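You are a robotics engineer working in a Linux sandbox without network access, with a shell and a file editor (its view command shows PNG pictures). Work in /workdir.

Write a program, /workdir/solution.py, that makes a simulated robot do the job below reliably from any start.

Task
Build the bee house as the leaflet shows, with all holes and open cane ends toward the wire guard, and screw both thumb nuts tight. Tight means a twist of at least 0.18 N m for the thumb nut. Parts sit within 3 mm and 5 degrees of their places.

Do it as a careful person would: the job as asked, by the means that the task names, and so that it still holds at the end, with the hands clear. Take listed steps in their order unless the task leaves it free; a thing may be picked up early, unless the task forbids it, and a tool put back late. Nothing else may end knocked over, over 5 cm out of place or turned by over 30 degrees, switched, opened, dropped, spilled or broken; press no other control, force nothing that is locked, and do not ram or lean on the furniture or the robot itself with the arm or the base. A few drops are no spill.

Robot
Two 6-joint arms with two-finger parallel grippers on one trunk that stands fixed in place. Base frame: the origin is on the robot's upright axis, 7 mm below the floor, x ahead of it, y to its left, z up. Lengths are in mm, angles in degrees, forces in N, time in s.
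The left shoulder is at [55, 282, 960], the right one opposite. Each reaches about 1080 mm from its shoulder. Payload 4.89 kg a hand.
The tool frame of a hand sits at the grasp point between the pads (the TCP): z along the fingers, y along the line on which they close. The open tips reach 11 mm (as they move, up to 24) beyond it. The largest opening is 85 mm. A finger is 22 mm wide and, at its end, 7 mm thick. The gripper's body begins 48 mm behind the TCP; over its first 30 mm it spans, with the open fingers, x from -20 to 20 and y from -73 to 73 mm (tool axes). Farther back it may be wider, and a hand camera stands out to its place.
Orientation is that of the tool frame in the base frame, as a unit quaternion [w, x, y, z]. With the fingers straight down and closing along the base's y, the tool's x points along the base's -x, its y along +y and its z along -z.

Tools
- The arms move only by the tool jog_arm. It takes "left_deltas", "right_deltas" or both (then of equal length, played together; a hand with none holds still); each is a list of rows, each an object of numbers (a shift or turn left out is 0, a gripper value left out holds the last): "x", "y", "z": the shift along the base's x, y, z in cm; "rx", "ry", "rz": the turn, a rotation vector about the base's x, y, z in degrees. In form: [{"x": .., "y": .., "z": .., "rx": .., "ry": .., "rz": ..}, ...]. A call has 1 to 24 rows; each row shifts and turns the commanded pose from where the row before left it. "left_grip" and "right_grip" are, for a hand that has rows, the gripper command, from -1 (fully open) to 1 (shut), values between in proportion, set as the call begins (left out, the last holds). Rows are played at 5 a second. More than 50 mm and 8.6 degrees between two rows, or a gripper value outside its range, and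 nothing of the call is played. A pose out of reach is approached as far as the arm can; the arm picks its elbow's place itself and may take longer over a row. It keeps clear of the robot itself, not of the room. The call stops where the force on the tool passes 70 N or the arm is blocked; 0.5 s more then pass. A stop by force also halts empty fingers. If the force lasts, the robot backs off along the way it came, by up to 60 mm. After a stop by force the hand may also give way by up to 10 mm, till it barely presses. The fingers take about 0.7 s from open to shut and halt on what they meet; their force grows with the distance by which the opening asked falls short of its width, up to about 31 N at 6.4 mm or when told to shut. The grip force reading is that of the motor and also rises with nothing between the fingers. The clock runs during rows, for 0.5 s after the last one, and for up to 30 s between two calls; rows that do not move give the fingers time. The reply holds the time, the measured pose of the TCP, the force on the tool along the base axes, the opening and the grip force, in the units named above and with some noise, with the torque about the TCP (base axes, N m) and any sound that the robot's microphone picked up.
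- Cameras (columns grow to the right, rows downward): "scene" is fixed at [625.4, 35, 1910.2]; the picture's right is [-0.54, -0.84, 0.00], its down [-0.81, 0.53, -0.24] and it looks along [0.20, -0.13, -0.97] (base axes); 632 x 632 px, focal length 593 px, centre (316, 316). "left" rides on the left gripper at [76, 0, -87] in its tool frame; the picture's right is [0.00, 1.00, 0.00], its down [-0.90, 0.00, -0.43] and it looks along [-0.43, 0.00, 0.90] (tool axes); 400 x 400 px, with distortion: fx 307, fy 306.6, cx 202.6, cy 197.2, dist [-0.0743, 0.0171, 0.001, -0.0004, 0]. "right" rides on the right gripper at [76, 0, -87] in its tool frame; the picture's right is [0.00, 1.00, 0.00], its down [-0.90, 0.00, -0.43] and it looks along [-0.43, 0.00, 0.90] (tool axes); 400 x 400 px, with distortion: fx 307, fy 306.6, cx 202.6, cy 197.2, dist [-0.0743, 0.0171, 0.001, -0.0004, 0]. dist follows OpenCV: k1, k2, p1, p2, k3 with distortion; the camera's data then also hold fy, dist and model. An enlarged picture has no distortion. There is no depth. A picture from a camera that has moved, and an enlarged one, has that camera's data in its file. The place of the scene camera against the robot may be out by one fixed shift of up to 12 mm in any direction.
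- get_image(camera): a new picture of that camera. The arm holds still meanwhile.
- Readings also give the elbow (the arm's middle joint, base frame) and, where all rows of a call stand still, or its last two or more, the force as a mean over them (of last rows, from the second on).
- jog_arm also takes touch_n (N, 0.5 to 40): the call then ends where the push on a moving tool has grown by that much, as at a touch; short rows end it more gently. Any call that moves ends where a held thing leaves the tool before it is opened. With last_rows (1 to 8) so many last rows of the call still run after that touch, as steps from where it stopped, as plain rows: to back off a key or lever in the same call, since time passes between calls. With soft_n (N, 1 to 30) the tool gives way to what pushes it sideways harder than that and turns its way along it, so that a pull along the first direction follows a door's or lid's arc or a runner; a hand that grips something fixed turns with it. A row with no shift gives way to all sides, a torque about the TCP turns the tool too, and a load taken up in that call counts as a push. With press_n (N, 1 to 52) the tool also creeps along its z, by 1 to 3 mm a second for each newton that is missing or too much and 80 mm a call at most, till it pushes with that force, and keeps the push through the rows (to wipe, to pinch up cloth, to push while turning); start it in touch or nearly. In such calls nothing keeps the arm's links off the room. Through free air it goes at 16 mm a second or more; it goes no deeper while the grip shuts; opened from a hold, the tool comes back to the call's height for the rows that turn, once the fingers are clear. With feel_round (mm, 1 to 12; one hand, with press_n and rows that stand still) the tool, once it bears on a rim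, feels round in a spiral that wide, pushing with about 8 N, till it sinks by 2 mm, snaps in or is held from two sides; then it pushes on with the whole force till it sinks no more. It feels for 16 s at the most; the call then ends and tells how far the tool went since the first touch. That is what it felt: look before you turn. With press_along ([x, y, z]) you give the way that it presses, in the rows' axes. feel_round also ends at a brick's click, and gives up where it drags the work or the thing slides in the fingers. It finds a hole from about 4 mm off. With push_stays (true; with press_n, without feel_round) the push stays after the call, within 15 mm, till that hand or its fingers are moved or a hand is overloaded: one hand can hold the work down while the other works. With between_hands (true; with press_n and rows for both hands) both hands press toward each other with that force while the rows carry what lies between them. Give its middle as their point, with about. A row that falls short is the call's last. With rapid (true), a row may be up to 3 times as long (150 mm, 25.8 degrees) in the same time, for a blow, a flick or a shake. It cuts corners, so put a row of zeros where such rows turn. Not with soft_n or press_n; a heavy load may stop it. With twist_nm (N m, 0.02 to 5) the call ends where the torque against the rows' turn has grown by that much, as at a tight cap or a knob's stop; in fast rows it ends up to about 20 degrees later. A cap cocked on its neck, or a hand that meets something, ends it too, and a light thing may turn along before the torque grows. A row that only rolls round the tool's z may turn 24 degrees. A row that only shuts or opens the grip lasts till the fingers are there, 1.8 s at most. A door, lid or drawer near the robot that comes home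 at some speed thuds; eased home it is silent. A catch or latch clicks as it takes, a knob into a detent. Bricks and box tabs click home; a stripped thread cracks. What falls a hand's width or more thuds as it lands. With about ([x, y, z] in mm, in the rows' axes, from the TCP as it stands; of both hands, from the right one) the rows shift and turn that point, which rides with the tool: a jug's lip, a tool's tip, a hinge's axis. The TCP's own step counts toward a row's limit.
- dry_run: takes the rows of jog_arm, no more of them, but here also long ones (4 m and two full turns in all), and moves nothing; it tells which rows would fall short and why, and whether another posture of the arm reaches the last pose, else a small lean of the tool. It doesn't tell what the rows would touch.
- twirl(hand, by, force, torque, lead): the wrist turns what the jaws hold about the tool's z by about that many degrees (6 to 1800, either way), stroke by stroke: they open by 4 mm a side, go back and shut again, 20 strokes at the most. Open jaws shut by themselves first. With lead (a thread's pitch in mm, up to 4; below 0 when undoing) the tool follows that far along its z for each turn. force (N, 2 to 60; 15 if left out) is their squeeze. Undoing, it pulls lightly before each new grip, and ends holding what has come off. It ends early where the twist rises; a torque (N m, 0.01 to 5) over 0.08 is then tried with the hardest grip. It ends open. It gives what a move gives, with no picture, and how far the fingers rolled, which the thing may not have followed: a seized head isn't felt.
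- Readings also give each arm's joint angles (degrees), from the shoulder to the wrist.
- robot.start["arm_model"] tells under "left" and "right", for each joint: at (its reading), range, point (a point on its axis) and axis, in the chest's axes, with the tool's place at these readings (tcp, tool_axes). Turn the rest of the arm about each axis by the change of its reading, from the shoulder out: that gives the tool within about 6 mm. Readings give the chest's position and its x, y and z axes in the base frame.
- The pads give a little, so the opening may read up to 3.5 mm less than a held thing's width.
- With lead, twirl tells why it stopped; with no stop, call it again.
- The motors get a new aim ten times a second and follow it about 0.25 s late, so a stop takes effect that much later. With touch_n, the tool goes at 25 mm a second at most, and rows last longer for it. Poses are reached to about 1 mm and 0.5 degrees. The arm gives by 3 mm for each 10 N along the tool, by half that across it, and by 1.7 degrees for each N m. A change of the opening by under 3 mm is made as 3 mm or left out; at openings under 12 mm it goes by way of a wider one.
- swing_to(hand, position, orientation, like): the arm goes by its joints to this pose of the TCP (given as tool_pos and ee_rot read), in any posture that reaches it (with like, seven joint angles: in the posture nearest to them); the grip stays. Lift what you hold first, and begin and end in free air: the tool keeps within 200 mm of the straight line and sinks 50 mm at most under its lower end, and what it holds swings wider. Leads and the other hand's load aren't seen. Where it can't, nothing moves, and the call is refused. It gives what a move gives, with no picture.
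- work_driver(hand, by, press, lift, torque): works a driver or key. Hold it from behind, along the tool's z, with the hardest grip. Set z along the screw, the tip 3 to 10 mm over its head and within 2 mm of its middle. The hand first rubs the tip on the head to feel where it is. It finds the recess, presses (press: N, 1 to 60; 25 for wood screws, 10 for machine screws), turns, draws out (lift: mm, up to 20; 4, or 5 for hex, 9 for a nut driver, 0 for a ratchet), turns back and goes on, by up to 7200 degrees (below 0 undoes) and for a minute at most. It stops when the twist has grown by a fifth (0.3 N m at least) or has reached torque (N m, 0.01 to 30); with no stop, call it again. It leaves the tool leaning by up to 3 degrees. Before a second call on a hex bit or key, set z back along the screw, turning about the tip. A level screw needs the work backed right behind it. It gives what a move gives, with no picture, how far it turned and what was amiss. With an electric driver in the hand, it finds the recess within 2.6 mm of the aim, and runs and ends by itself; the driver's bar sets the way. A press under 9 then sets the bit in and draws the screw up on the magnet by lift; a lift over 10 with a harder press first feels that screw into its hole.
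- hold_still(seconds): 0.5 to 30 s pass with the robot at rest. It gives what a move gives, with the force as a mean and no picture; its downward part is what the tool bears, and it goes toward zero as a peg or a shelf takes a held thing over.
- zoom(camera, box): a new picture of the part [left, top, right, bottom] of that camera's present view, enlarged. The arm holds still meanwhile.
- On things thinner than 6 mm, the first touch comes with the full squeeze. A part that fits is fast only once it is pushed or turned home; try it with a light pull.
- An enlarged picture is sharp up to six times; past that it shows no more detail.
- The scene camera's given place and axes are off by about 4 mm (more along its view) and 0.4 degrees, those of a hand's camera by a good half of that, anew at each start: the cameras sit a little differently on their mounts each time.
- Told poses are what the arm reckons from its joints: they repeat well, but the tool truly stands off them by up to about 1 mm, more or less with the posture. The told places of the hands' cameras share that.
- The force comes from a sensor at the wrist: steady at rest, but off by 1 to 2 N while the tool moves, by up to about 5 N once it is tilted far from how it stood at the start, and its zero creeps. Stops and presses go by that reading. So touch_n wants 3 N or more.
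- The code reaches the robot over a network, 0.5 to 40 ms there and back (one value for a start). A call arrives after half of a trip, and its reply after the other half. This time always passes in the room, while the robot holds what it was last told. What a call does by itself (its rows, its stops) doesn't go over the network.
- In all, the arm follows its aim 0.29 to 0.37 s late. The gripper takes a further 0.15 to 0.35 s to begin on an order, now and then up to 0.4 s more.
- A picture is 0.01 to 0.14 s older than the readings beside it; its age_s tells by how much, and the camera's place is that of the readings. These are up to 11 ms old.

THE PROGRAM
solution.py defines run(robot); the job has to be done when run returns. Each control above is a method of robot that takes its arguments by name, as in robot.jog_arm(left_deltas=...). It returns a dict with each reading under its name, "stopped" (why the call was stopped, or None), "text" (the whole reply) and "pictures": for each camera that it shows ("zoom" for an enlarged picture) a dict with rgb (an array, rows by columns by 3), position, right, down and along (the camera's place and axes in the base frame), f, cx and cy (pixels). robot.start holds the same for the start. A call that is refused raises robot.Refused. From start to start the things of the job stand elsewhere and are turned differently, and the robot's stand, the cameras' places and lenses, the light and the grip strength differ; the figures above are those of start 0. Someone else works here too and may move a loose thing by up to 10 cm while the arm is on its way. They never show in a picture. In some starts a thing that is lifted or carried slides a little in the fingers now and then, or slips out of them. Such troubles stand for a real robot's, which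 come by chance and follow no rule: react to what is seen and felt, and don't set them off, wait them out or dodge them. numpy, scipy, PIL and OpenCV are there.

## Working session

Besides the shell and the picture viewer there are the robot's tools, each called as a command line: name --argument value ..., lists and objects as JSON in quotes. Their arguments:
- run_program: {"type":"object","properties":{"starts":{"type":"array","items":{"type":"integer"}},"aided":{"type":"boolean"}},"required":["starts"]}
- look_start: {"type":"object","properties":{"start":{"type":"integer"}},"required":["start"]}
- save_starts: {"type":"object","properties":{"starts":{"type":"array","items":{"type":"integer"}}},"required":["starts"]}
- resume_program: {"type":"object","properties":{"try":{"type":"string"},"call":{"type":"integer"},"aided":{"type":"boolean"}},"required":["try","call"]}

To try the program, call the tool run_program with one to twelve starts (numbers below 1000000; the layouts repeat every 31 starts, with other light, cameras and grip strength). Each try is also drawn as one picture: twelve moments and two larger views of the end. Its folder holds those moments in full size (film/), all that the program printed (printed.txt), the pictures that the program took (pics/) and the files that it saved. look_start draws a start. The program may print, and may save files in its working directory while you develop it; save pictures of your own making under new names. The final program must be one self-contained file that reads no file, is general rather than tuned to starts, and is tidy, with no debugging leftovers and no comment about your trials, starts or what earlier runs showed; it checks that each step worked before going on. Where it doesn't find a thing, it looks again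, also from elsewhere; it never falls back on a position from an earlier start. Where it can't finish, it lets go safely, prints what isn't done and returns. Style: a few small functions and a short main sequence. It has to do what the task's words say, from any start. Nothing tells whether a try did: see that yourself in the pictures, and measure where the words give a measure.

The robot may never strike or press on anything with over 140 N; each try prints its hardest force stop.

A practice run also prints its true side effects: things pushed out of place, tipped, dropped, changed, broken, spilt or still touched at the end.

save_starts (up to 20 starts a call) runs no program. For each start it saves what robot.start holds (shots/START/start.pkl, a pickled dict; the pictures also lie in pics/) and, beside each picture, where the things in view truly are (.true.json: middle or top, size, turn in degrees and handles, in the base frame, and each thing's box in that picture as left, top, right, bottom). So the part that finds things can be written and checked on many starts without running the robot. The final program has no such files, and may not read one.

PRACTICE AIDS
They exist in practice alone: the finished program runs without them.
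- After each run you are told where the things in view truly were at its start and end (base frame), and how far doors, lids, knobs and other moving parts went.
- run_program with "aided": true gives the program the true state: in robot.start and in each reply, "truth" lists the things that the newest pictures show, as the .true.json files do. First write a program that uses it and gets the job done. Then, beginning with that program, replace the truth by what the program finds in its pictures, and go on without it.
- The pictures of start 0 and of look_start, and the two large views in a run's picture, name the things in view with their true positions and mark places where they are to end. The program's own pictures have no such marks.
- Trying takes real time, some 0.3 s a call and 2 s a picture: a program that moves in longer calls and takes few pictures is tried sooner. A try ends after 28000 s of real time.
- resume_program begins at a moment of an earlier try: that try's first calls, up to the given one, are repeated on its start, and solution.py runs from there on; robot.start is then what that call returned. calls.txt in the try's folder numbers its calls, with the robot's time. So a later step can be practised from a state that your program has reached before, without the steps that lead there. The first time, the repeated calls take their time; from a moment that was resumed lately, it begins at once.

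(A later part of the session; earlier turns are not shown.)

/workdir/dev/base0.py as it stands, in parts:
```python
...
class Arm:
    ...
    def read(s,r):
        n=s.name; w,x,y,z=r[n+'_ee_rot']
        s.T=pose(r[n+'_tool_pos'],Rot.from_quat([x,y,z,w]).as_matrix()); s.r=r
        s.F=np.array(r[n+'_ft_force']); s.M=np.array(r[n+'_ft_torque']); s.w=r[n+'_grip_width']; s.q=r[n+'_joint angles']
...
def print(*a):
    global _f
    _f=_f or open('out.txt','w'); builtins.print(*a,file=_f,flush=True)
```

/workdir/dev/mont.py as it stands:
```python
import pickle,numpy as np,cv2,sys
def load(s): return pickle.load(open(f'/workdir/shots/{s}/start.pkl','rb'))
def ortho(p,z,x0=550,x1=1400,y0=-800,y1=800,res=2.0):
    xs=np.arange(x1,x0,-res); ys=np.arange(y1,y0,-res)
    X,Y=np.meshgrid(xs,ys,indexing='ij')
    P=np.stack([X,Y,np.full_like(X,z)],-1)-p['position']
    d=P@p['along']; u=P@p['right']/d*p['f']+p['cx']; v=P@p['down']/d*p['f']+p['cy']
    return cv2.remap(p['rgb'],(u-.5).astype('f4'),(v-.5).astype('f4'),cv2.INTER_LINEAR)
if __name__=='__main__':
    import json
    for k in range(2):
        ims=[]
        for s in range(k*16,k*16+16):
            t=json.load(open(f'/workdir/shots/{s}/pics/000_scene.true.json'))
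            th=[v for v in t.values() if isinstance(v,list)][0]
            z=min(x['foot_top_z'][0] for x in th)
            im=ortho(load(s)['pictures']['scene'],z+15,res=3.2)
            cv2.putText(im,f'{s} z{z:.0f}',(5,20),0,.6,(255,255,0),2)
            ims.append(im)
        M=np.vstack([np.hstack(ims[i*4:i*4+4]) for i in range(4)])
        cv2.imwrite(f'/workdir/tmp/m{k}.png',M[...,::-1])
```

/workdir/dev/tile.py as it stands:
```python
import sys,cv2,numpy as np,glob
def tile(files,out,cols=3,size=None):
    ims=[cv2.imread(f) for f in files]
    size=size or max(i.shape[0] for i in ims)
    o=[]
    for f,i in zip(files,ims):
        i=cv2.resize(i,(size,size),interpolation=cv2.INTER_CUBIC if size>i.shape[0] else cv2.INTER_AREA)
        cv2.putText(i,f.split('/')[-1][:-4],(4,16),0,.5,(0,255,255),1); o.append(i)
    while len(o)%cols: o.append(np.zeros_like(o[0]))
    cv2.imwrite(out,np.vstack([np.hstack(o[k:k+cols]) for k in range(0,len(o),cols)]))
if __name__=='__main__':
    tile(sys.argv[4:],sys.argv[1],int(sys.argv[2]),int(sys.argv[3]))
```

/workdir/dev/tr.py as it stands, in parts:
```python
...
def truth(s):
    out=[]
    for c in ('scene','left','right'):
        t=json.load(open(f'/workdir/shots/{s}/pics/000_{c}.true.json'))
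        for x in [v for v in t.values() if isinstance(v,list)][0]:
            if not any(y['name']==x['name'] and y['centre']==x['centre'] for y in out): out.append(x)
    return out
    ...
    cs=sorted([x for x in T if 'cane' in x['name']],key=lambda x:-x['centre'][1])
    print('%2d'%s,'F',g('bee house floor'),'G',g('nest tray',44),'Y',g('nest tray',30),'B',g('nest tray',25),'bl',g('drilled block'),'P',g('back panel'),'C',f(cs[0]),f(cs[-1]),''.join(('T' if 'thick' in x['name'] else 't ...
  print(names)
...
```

View /workdir/tmp/a.png

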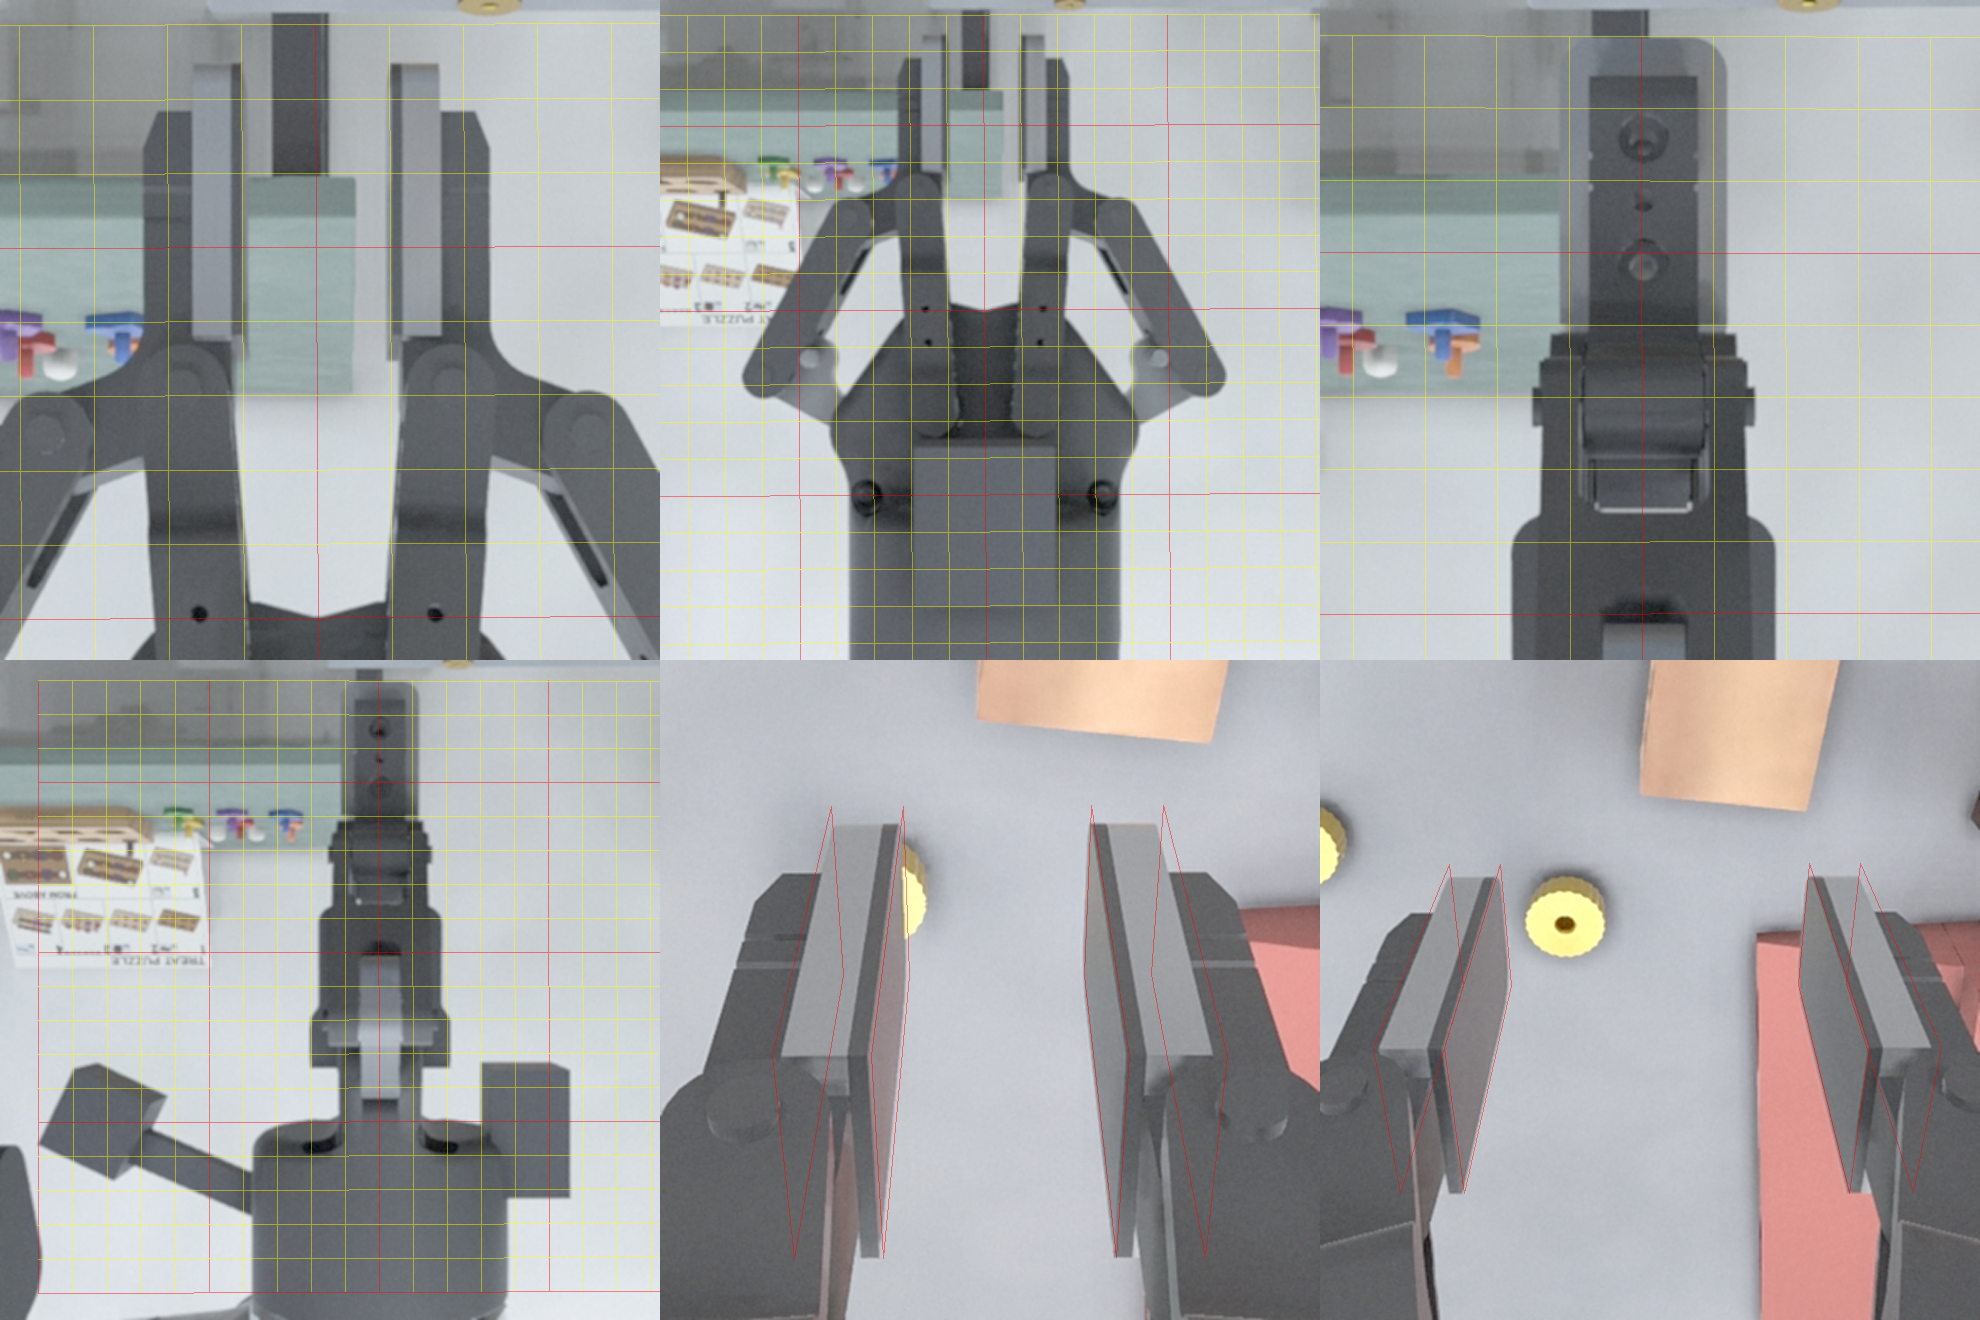

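```bash
cd /workdir; cat > src/10_geometry.py <<'E'
"""Builds the bee house of the leaflet and screws its two thumb nuts tight.

Every part is known by its shape.  The shapes are fitted to the edges in the pictures, which
gives the places of the parts and the errors of the cameras' mounts.  For each step of the
leaflet a grasp is chosen that is within reach and clear of everything else; the part is then
picked, measured in the hand, lowered by feel and looked at in its place.

Lengths are in mm, angles in degrees, forces in N; poses are 4 x 4 matrices in the base frame.
"""
from functools import lru_cache
from itertools import product

import cv2
import numpy as np
from numpy.linalg import inv, norm
from scipy.spatial import ConvexHull
from scipy.spatial.transform import Rotation


class Trouble(Exception):
    """A step did not work out."""


# ------------------------------------------------------------------------------------ geometry

SIDES = (-1, 1)
UP = np.array([0.0, 0.0, 1.0])


def unit(v):
    return v / (norm(v, axis=-1, keepdims=True) + 1e-12)


def shift(x=0.0, y=0.0, z=0.0):
    T = np.eye(4)
    T[:3, 3] = x, y, z
    return T


def turn(x=0.0, y=0.0, z=0.0):
    T = np.eye(4)
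    T[:3, :3] = cv2.Rodrigues(np.radians([float(x), float(y), float(z)]))[0]
    return T


def turn_of(T):
    return Rotation.from_matrix(T[:3, :3]).as_rotvec(degrees=True)


def placed(T, points):
    return points @ T[:3, :3].T + T[:3, 3]


def moved(T, step):
    """T after a step [shift, turn] in base axes about its own origin."""
    return shift(*(T[:3, 3] + step[:3])) @ turn(*step[3:]) @ shift(*-T[:3, 3]) @ T


def step_between(A, B):
    return np.r_[B[:3, 3] - A[:3, 3], turn_of(B @ inv(A))]


def bearing(v):
    return np.degrees(np.arctan2(v[1], v[0]))


def wrapped(angle):
    return (angle + 180) % 360 - 180


def prism(outline, axis, low, high):
    return np.vstack([np.insert(np.array(outline, float), axis, end, axis=1) for end in (low, high)])


def box(x0, x1, y0, y1, z0, z1):
    return prism([(x0, y0), (x1, y0), (x1, y1), (x0, y1)], 2, z0, z1)


def ring(centre, radius, axis=2, count=20):
    a = np.arange(count) * 2 * np.pi / count
    return np.insert(radius * np.c_[np.cos(a), np.sin(a)], axis, 0, axis=1) + centre


def along(starts, ends, spacing=3.0):
    """Points on straight lines, each with the direction of its line."""
    counts = np.maximum(1, np.round(norm(ends - starts, axis=1) / spacing)).astype(int)
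    line = np.repeat(np.arange(len(counts)), counts)
    part = np.concatenate([(np.arange(n) + 0.5) / n for n in counts])[:, None]
    return np.c_[starts[line] + part * (ends - starts)[line], unit(ends - starts)[line]]


def around(loop):
    return along(loop, np.roll(loop, 1, axis=0))


def prism_edges(corners):
    low, high = np.split(corners, 2)
    return np.vstack([around(low), around(high), along(low, high)])


class Shape:
    """A rigid body made of convex prisms and of cylinders (end, other end, radius).

    marks are closed outlines on its faces, such as the rims of holes."""

    def __init__(self, prisms=(), cylinders=(), marks=()):
        self.cylinders = [(np.array(a, float), np.array(b, float), r) for a, b, r in cylinders]
        drums = [np.vstack([ring(end, r, np.argmax(abs(b - a)), 12) for end in (a, b)]) for a, b, r in self.cylinders]
        rims = [ring(end, 1.01 * r, np.argmax(abs(b - a))) for a, b, r in self.cylinders for end in (a, b)]
        solids = [*prisms, *drums]
        faces = [np.unique(ConvexHull(corners).equations.round(5), axis=0) for corners in solids]
        self.solids = [(f[:, :3].astype("f4"), f[:, 3:].astype("f4")) for f in faces]
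        self.corners = np.vstack(solids)
        self.corners = self.corners[ConvexHull(self.corners).vertices]
        self.low, self.high = self.corners.min(0), self.corners.max(0)
        self.middle = (self.low + self.high) / 2
        self.radius = norm(self.corners - self.middle, axis=1).max()
        self.wire = np.vstack([prism_edges(corners)[:, :3] for corners in solids])
        self.edges = np.vstack([self.outer(prism_edges(p)) for p in prisms] + [around(m) for m in [*marks, *rims]])

    def distance(self, points):
        """How far points are outside the body at least; below 0 inside."""
        columns = points.T.astype("f4")
        return np.min([(normals @ columns + offsets).max(0) for normals, offsets in self.solids], axis=0)

    def outer(self, edges):
        """Those edge points at which the whole body has a corner that juts out."""
        a = np.arange(24)[:, None, None] * np.pi / 12
        u = unit(np.cross(edges[:, 3:], [0.31, 0.57, 0.76]))
        probes = edges[:, :3] + 0.2 * (u * np.cos(a) + np.cross(edges[:, 3:], u) * np.sin(a))
        return edges[(self.distance(probes.reshape(-1, 3)).reshape(24, -1) < 0).sum(0) < 11]

    def hides(self, points, eye, margin):
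        """Which points the body, grown by margin, hides from the eye."""
        hidden, columns = np.zeros(len(points), bool), points.T.astype("f4")
        for normals, offsets in self.solids:
            here, there = normals @ columns + offsets - margin, normals @ eye[:, None].astype("f4") + offsets - margin
            part = here / np.where(here == there, 1e-6, here - there)
            enters = np.where(here > 0, np.where(there > 0, 2, part), 0).max(0)
            hidden |= enters < np.where((here <= 0) & (there > 0), part, 1).min(0)
        return hidden

    def outline(self, eye):
        """The edge points [place, direction] that are seen from the eye."""
        edges = [self.edges]
        for a, b, r in self.cylinders:
            side = r * unit(np.cross(b - a, eye - a))
            edges.append(along(np.array([a + side, a - side]), np.array([b + side, b - side]), 2.0))
        edges = np.vstack(edges)
        return edges[~self.hides(edges[:, :3], eye, -0.1)]


E
cat > src/20_kit.py <<'E'
# ------------------------------------------------------------------------------------- the kit
# A part's frame is that of the finished house: x along the ridge, y toward the back panel, z up.
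# Its origin is in the middle of the underside; that of a cane is in the middle of its axis.

ROD_X, ROD_TOP = 91.0, 177.6
FLOOR_TOP, SLOT_Y, SLOT_BOTTOM = 24.0, 58.0, 12.0
ROOF_TOP, NUT_TOP, PANEL_TOP = 42.0, 15.3, 110.4


def spots(colour, xs, ys, zs):
    return [(colour, point) for point in product(xs, ys, zs)]


class Thing:
    """A shape with spots of known colour on it, and its pose T once it has been found."""

    def __init__(self, name, kind, shape, coloured, twin=()):
        self.name, self.kind, self.shape, self.T = name, kind, shape, None
        self.colours = np.array([list(COLOURS).index(colour) for colour, _ in coloured], int)
        self.spots = np.array([point for _, point in coloured], float)
        self.twins = [np.eye(4), *twin]
        self.seat = None

    @property
    def middle(self):
        return placed(self.T, self.shape.middle)


def pegs(end, centres, gaps, top):
    starts, ends = np.r_[-end, centres + gaps / 2], np.r_[centres - gaps / 2, end]
    return [box(x0, x1, 31 * s, 41 * s, 0, top) for x0, x1 in zip(starts, ends) for s in SIDES]


def make_floor():
    slots = [box(-95.7, 95.7, s * SLOT_Y - 5.1, s * SLOT_Y + 5.1, FLOOR_TOP, 0)[:4] for s in SIDES]
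    rods = [((s * ROD_X, 0, FLOOR_TOP - 5), (s * ROD_X, 0, ROD_TOP - 1), 3.0) for s in SIDES]
    shape = Shape([box(-115, 115, -75, 75, 0, FLOOR_TOP)], rods, slots)
    coloured = spots("wood", (-108, -70, -25, 25, 70, 108), (-69, -40, -14, 14, 40, 69), [FLOOR_TOP])
    return Thing("floor", "floor", shape, coloured, [turn(z=180)])


def make_tray(colour, height, count, pitch, width, peg_top):
    nests = (np.arange(count) - (count - 1) / 2) * pitch
    solids = [box(-102, 102, -50, 50, 0, 8), box(-90, 90, 46.5, 50, 0, 17), *pegs(80, nests, width + 1.2, peg_top)]
    solids += [box(80 * s, 102 * s, -50, 50, 0, height) for s in SIDES]
    shape = Shape(solids, marks=[ring((s * ROD_X, 0, height), 3.95) for s in SIDES])
    coloured = spots(colour, (-94, 94), (-43, -25, 25, 43), [height]) + spots(colour, (-50, 0, 50), (-15, 15), [8])
    tray = Thing(f"{colour} tray", "tray", shape, coloured)
    tray.nests = nests
    return tray


def make_block():
    holes = [ring((x, -45, z), 3.8, 1, 12) for x, z in product((-16, 0, 16), (9.5, 24.5))]
    coloured = spots("wood", (-20, 0, 20), (-39, -13, 13, 39), (0, 34)) + spots("wood", (-26, 26), (-35, 0, 35), (12, 22))
    return Thing("drilled block", "block", Shape([box(-26, 26, -45, 45, 0, 34)], marks=holes), coloured,
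                 [shift(z=34) @ turn(y=180)])


def make_cane(name, radius):
    shape = Shape(cylinders=[((0, -45, 0), (0, 37, 0), radius), ((0, 37, 0), (0, 45, 0), radius)])
    bands = [("cane", y) for y in (-40, -20, 0, 15, 30)] + [("green", y) for y in (40, 42)]
    return Thing(name, "cane", shape, [(c, point) for c, y in bands for point in ring((0, y, 0), radius, 1, 12)])


def make_panel(name, open_frame):
    solids = [box(-95, 95, -4.5, 4.5, 0, PANEL_TOP)]
    window = [prism([(-83, 12), (83, 12), (83, 98.4), (-83, 98.4)], 1, 4.5 * s, 0)[:4] for s in SIDES if open_frame]
    coloured = spots("wood", (-85, -45, 0, 45, 85), [0], (0, PANEL_TOP)) + spots("wood", (-89, 89), (-4.5, 4.5), (30, 55, 80))
    coloured += spots("wood", (-60, 0, 60), (-4.5, 4.5), (6, 104))
    return Thing(name, "panel", Shape(solids, marks=window), coloured, [turn(z=180)])


def make_roof():
    solids = [prism([(-85, 0), (85, 0), (85, 7), (15, 28), (-15, 28), (-85, 7)], 0, -120, 120),
              box(-120, 120, -15, 15, 0, ROOF_TOP)]
    shape = Shape(solids, marks=[ring((s * ROD_X, 0, ROOF_TOP), 3.9) for s in SIDES])
    xs = (-112, -60, 0, 60, 112)
    coloured = spots("red", xs, (-78, 78), (0, 9.2)) + spots("red", xs, [0], (0, ROOF_TOP))
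    return Thing("roof", "roof", shape, coloured, [turn(z=180)])


def make_nut():
    shape = Shape(cylinders=[((0, 0, 5.3), (0, 0, NUT_TOP), 13.85), ((0, 0, 0), (0, 0, 5.3), 7.5)],
                  marks=[ring((0, 0, z), 4.0) for z in (0, NUT_TOP)])
    return Thing("thumb nut", "nut", shape, [("brass", p) for z in (5.3, NUT_TOP) for p in ring((0, 0, z), 10, 2, 8)])


def make_rack():
    solids = [box(-151, 151, -50, 50, 0, 6), *pegs(152, np.arange(-4, 5) * 33.0, 19.5, 11)]
    coloured = spots("straw", np.linspace(-145, 145, 11), (-44, 44), [6]) + spots("cane", np.arange(-4, 5) * 33, (-25, 25), [15])
    return Thing("cane rack", "holder", Shape(solids), coloured, [turn(z=180)])


def make_stand():
    coloured = spots("wood", (-100, -50, 0, 50, 100), (-35, 35), [20]) + spots("wood", (-80, 0, 80), (-22, 22), [114])
    return Thing("panel stand", "holder", Shape([box(-105, 105, -40, 40, 0, 20)]), coloured, [turn(z=180)])


E
cat > tmp/c.py <<'E'
import sys; sys.path.insert(0,'dev')
COLOURS=dict.fromkeys('wood green yellow blue cane red brass straw'.split())
exec(open('src/10_geometry.py').read()+open('src/20_kit.py').read())
from tr import truth; from mont import load,ortho
np.set_printoptions(suppress=True,precision=2,linewidth=200)
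TH={44:make_tray('green',44,2,72,52,17),30:make_tray('yellow',30,4,35,18,15.5),25:make_tray('blue',25,5,29,13,14.5),177:make_floor(),34:make_block()}
S={}
def hs(c,ref):
    c=c/ref; c=c/c.sum(); a,b=c[0]-(c[1]+c[2])/2,(c[1]-c[2])*.866; return np.degrees(np.arctan2(b,a)),np.hypot(a,b)
for s in range(40):
    p=load(s)['pictures']['scene']; im=p['rgb'].astype(float)
    o=ortho(p,740,650,1100,-600,500,6).reshape(-1,3).astype(float); o=o[(o.min(1)>40)&(o.max(1)<200)&(o.max(1)<1.5*o.min(1))]; tab=np.median(o,0); ref=tab/[.93,1,1.1]
    S.setdefault('tab',[]).append(np.r_[tab/tab[1],tab[1]])
    def col(P):
        Q=P-p['position']; d=Q@p['along']; u=(Q@p['right']/d*p['f']+p['cx']).astype(int).clip(0,631); v=(Q@p['down']/d*p['f']+p['cy']).astype(int).clip(0,631); return im[v,u]
    for x in truth(s):
        t=TH.get(x['size'][2]); T=shift(*x['centre'][:2],x['foot_top_z'][0])@turn(z=x['yaw'])
        if t: c=np.median(col(placed(T,t.spots)),0); n=t.name
        elif 'cane' in x['name']: c=col(placed(T,np.array([[a,0,10] for a in range(-14,14,2)]))); c=c[c[:,1].argmax()]; n='cane'
        else: c=np.median(col(placed(T,np.array([[a,0,70] for a in range(-80,80,10)]))),0); n='panel'
        S.setdefault(n,[]).append([*hs(c,ref),c.max()/tab[1],*hs(c,1)])
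    o=ortho(p,750,750,1000,-750,-150,6).reshape(-1,3).astype(float); c=np.median(o[(o[:,0]>1.5*o[:,1])&(o[:,1]<1.15*o[:,2])],0); S.setdefault('roof',[]).append([*hs(c,ref),c.max()/tab[1],*hs(c,1)])
for n,v in S.items(): print(n,*np.percentile(v,[3,15,50,85,97],axis=0).T)
L=pickle.load(open('runs/006_start0/log.pkl','rb')) if 0 else None
E
python3 tmp/c.py; python3 dev/tile.py tmp/a.png 3 632 shots/{2,13,31}/pics/000_scene.png
```

```text
tab [0.89 0.91 0.96 0.99 1.04] [1. 1. 1. 1. 1.] [0.94 0.96 1.   1.04 1.06] [120.34 125.85 137.5  148.15 157.66]
floor [23.71 24.65 27.91 30.33 33.34] [0.08 0.09 0.1  0.11 0.12] [1.2  1.27 1.35 1.46 1.54] [27.63 28.39 31.74 34.04 36.61] [0.09 0.11 0.13 0.15 0.18]
green tray [132.32 133.95 138.08 143.55 149.52] [0.08 0.09 0.1  0.1  0.11] [0.83 1.05 1.14 1.18 1.23] [ 95.46 109.14 120.33 132.88 140.78] [0.1  0.1  0.11 0.11 0.12]
drilled block [-142.36   -9.77   17.63   21.25   49.5 ] [0.02 0.06 0.14 0.16 0.16] [0.74 0.94 1.32 1.45 1.64] [-150.3    16.41   21.87   27.8    52.93] [0.03 0.07 0.16 0.19 0.22]
yellow tray [40.91 45.37 48.9  52.18 57.49] [0.15 0.19 0.21 0.22 0.23] [1.25 1.58 1.71 1.82 1.95] [39.18 44.3  47.69 51.38 54.64] [0.19 0.21 0.24 0.25 0.27]
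cane [36.83 41.55 44.74 48.61 64.57] [0.05 0.07 0.1  0.12 0.13] [1.34 1.5  1.63 1.76 1.88] [36.39 40.62 44.95 49.42 60.  ] [0.07 0.1  0.13 0.16 0.17]
blue tray [-149.59 -146.12 -145.09 -143.35 -142.2 ] [0.13 0.2  0.2  0.21 0.22] [0.9  1.29 1.39 1.47 1.57] [-163.81 -151.91 -149.53 -147.47 -145.72] [0.09 0.14 0.17 0.19 0.21]
panel [-100.48   17.99   19.85   22.59   24.42] [0.05 0.13 0.17 0.19 0.2 ] [0.79 0.87 0.99 1.22 1.66] [-127.4    20.79   22.74   24.86   27.25] [0.04 0.16 0.2  0.22 0.25]
roof [-3.71 -1.67 -0.53  0.57  0.93] [0.2  0.23 0.24 0.25 0.26] [1.26 1.29 1.34 1.43 1.46] [0.1  1.71 4.19 5.17 6.28] [0.23 0.24 0.27 0.28 0.29]
```

View /workdir/tmp/a.png

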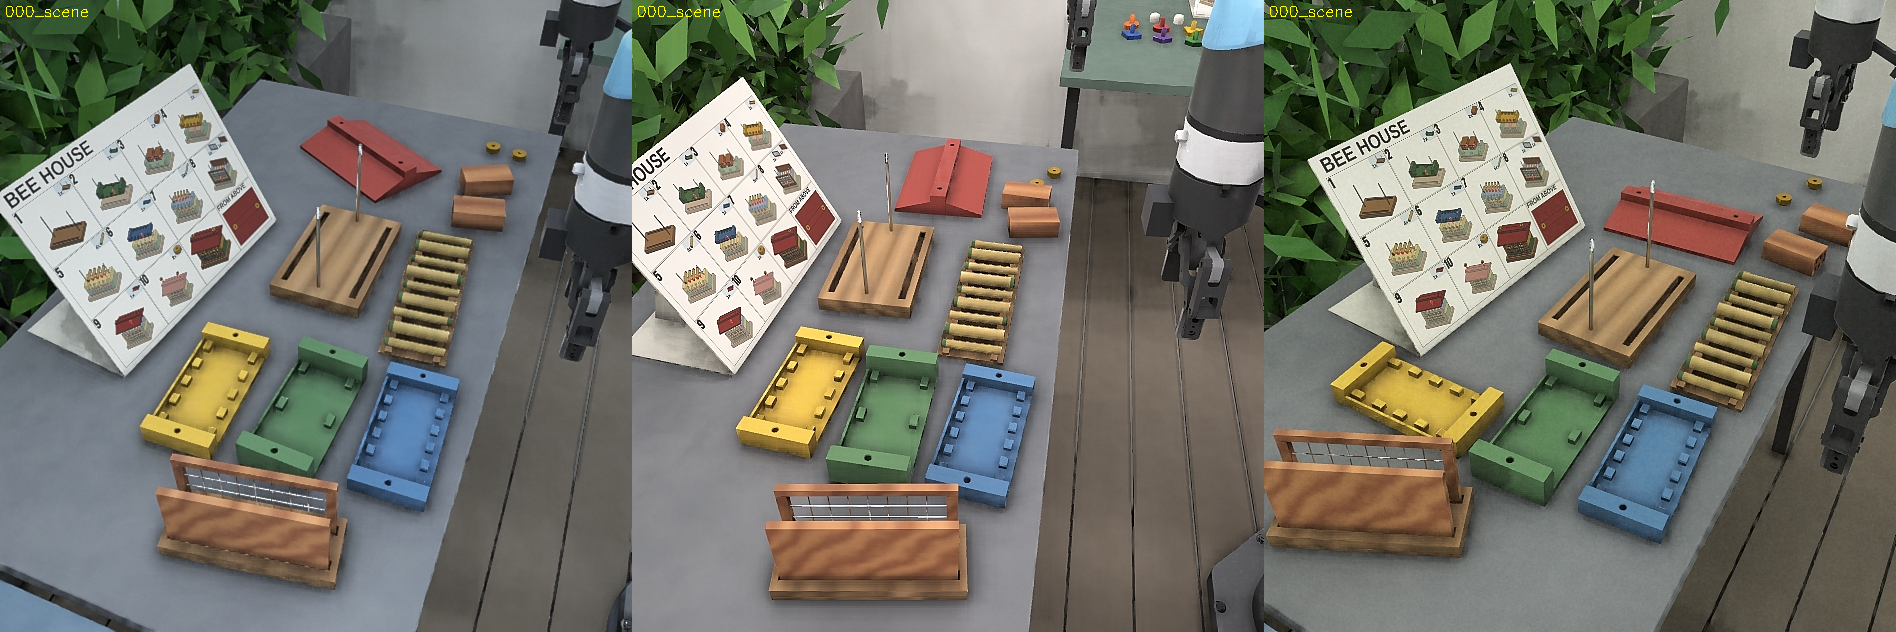

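```bash
cd /workdir; cat > tmp/c.py <<'E'
import sys,pickle; sys.path.insert(0,'dev')
exec(open('src/10_geometry.py').read())
from mont import load
from scipy.optimize import least_squares
np.set_printoptions(suppress=True,precision=2,linewidth=200)
def pj(p,C,P): q=placed(inv(C),P); return q[...,:2]/q[...,2:]*p['f']+[p['cx'],p['cy']]
def told(p): T=shift(*p['position']); T[:3,:3]=np.c_[p['right'],p['down'],p['along']]; return T
for s,z,uv in ((0,747,[(166,276),(345,183),(89,153),(309,47)]),(2,735,[(125,375),(276,221),(0,198),(191,64)]),(31,743,[(157,355),(322,231),(44,159),(246,64)])):
    p=load(s)['pictures']['scene']
    f=lambda x:(pj(p,told(p),placed(shift(x[0],x[1],z)@turn(z=x[2]),np.array([[-x[3],0,0],[x[3],0,0],[-x[3],x[4],x[5]],[x[3],x[4],x[5]]])))-uv).ravel()
    r=least_squares(f,[1100,-100,-90,200,180,250]); print(r.x,abs(r.fun).max())
X=pickle.load(open('tmp/dims.pkl','rb')); L=pickle.load(open('runs/006_start0/log.pkl','rb'))
def cam(p): m=[X[p['cam'],i] for i in range(6)]; return told(p)@shift(*m[:3])@turn(*m[3:])
T=shift(X['panels','X'],X['panels','Y'],747.4)@turn(z=X['panels','A'])@shift(0,-22,6)
x,z=np.meshgrid(np.arange(-100,100,.2),np.arange(115,-5,-.2)); p=L[88]
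im=cv2.remap(p['rgb'],(pj(p,cam(p),placed(T,np.stack([x,0*x,z],-1)))-.5).astype('f4'),None,cv2.INTER_CUBIC); cv2.imwrite('tmp/a.png',im[...,::-1])
from scipy.signal import find_peaks
b=im[...,2].astype(float); print(x[0][find_peaks(b[120:400].mean(0),prominence=20)[0]],z[:,0][find_peaks(b[:,200:800].mean(1),prominence=20)[0]])
for p in pickle.load(open('runs/009_start0/log.pkl','rb'))[4:]+[q for q in pickle.load(open('runs/005_start0/log.pkl','rb')) if q['tag'] in('own85','own60')]+[L[70]]:
    A,w,_=p['arms'][p['cam']]; h=w/2; t=-33+np.sqrt(57.49**2-(h-5.7)**2); out=[]
    for s in(-1,1):
        y,z=np.meshgrid(np.arange(-2,9,.05),np.arange(-45,5,.05))
        im=cv2.remap(p['rgb'].astype('f4'),(pj(p,cam(p),placed(A,np.stack([0*y+11,s*(y+h),z+t],-1)))-.5).astype('f4'),None,cv2.INTER_CUBIC).mean(2); im=cv2.GaussianBlur(im,(0,0),3)
        g=np.gradient(im[250:700].mean(0)); k=np.gradient(im[:,95:145].mean(1))
        out+=[y[0,55+g[55:100].argmax()],y[0,140+g[140:].argmin()],z[k[:300].argmax(),0],z[820+abs(k[820:]).argmax(),0]]
    print(p['cam'],w,np.array(out))
E
python3 tmp/c.py
```

```text
[1094.14 -121.92  -93.59  212.34  152.84  259.04] 0.21905888162905285
[1049.46  -50.79 -101.53  209.82  142.61  265.52] 1.673315928512011
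[1097.97 -120.4   -93.85  208.8   155.21  266.04] 1.2555788906552152
[57.  71.4] [81.6 60.8 39.8 10.4]
right 19.7 [  1.85   6.9  -37.5   -3.65   1.3    6.4  -37.5   -3.6 ]
right 44.7 [  1.85   6.95 -37.55  -3.5    1.4    6.45 -37.5   -3.5 ]
right 85.3 [  1.6    6.75 -37.3   -1.5    1.85   7.05 -37.3    4.3 ]
right 60.3 [  1.55   6.7  -37.2   -2.1    1.8    7.   -37.35  -3.15]
left 85.3 [  1.35   6.65 -38.6   -4.     1.45   6.8  -38.25  -4.  ]
```

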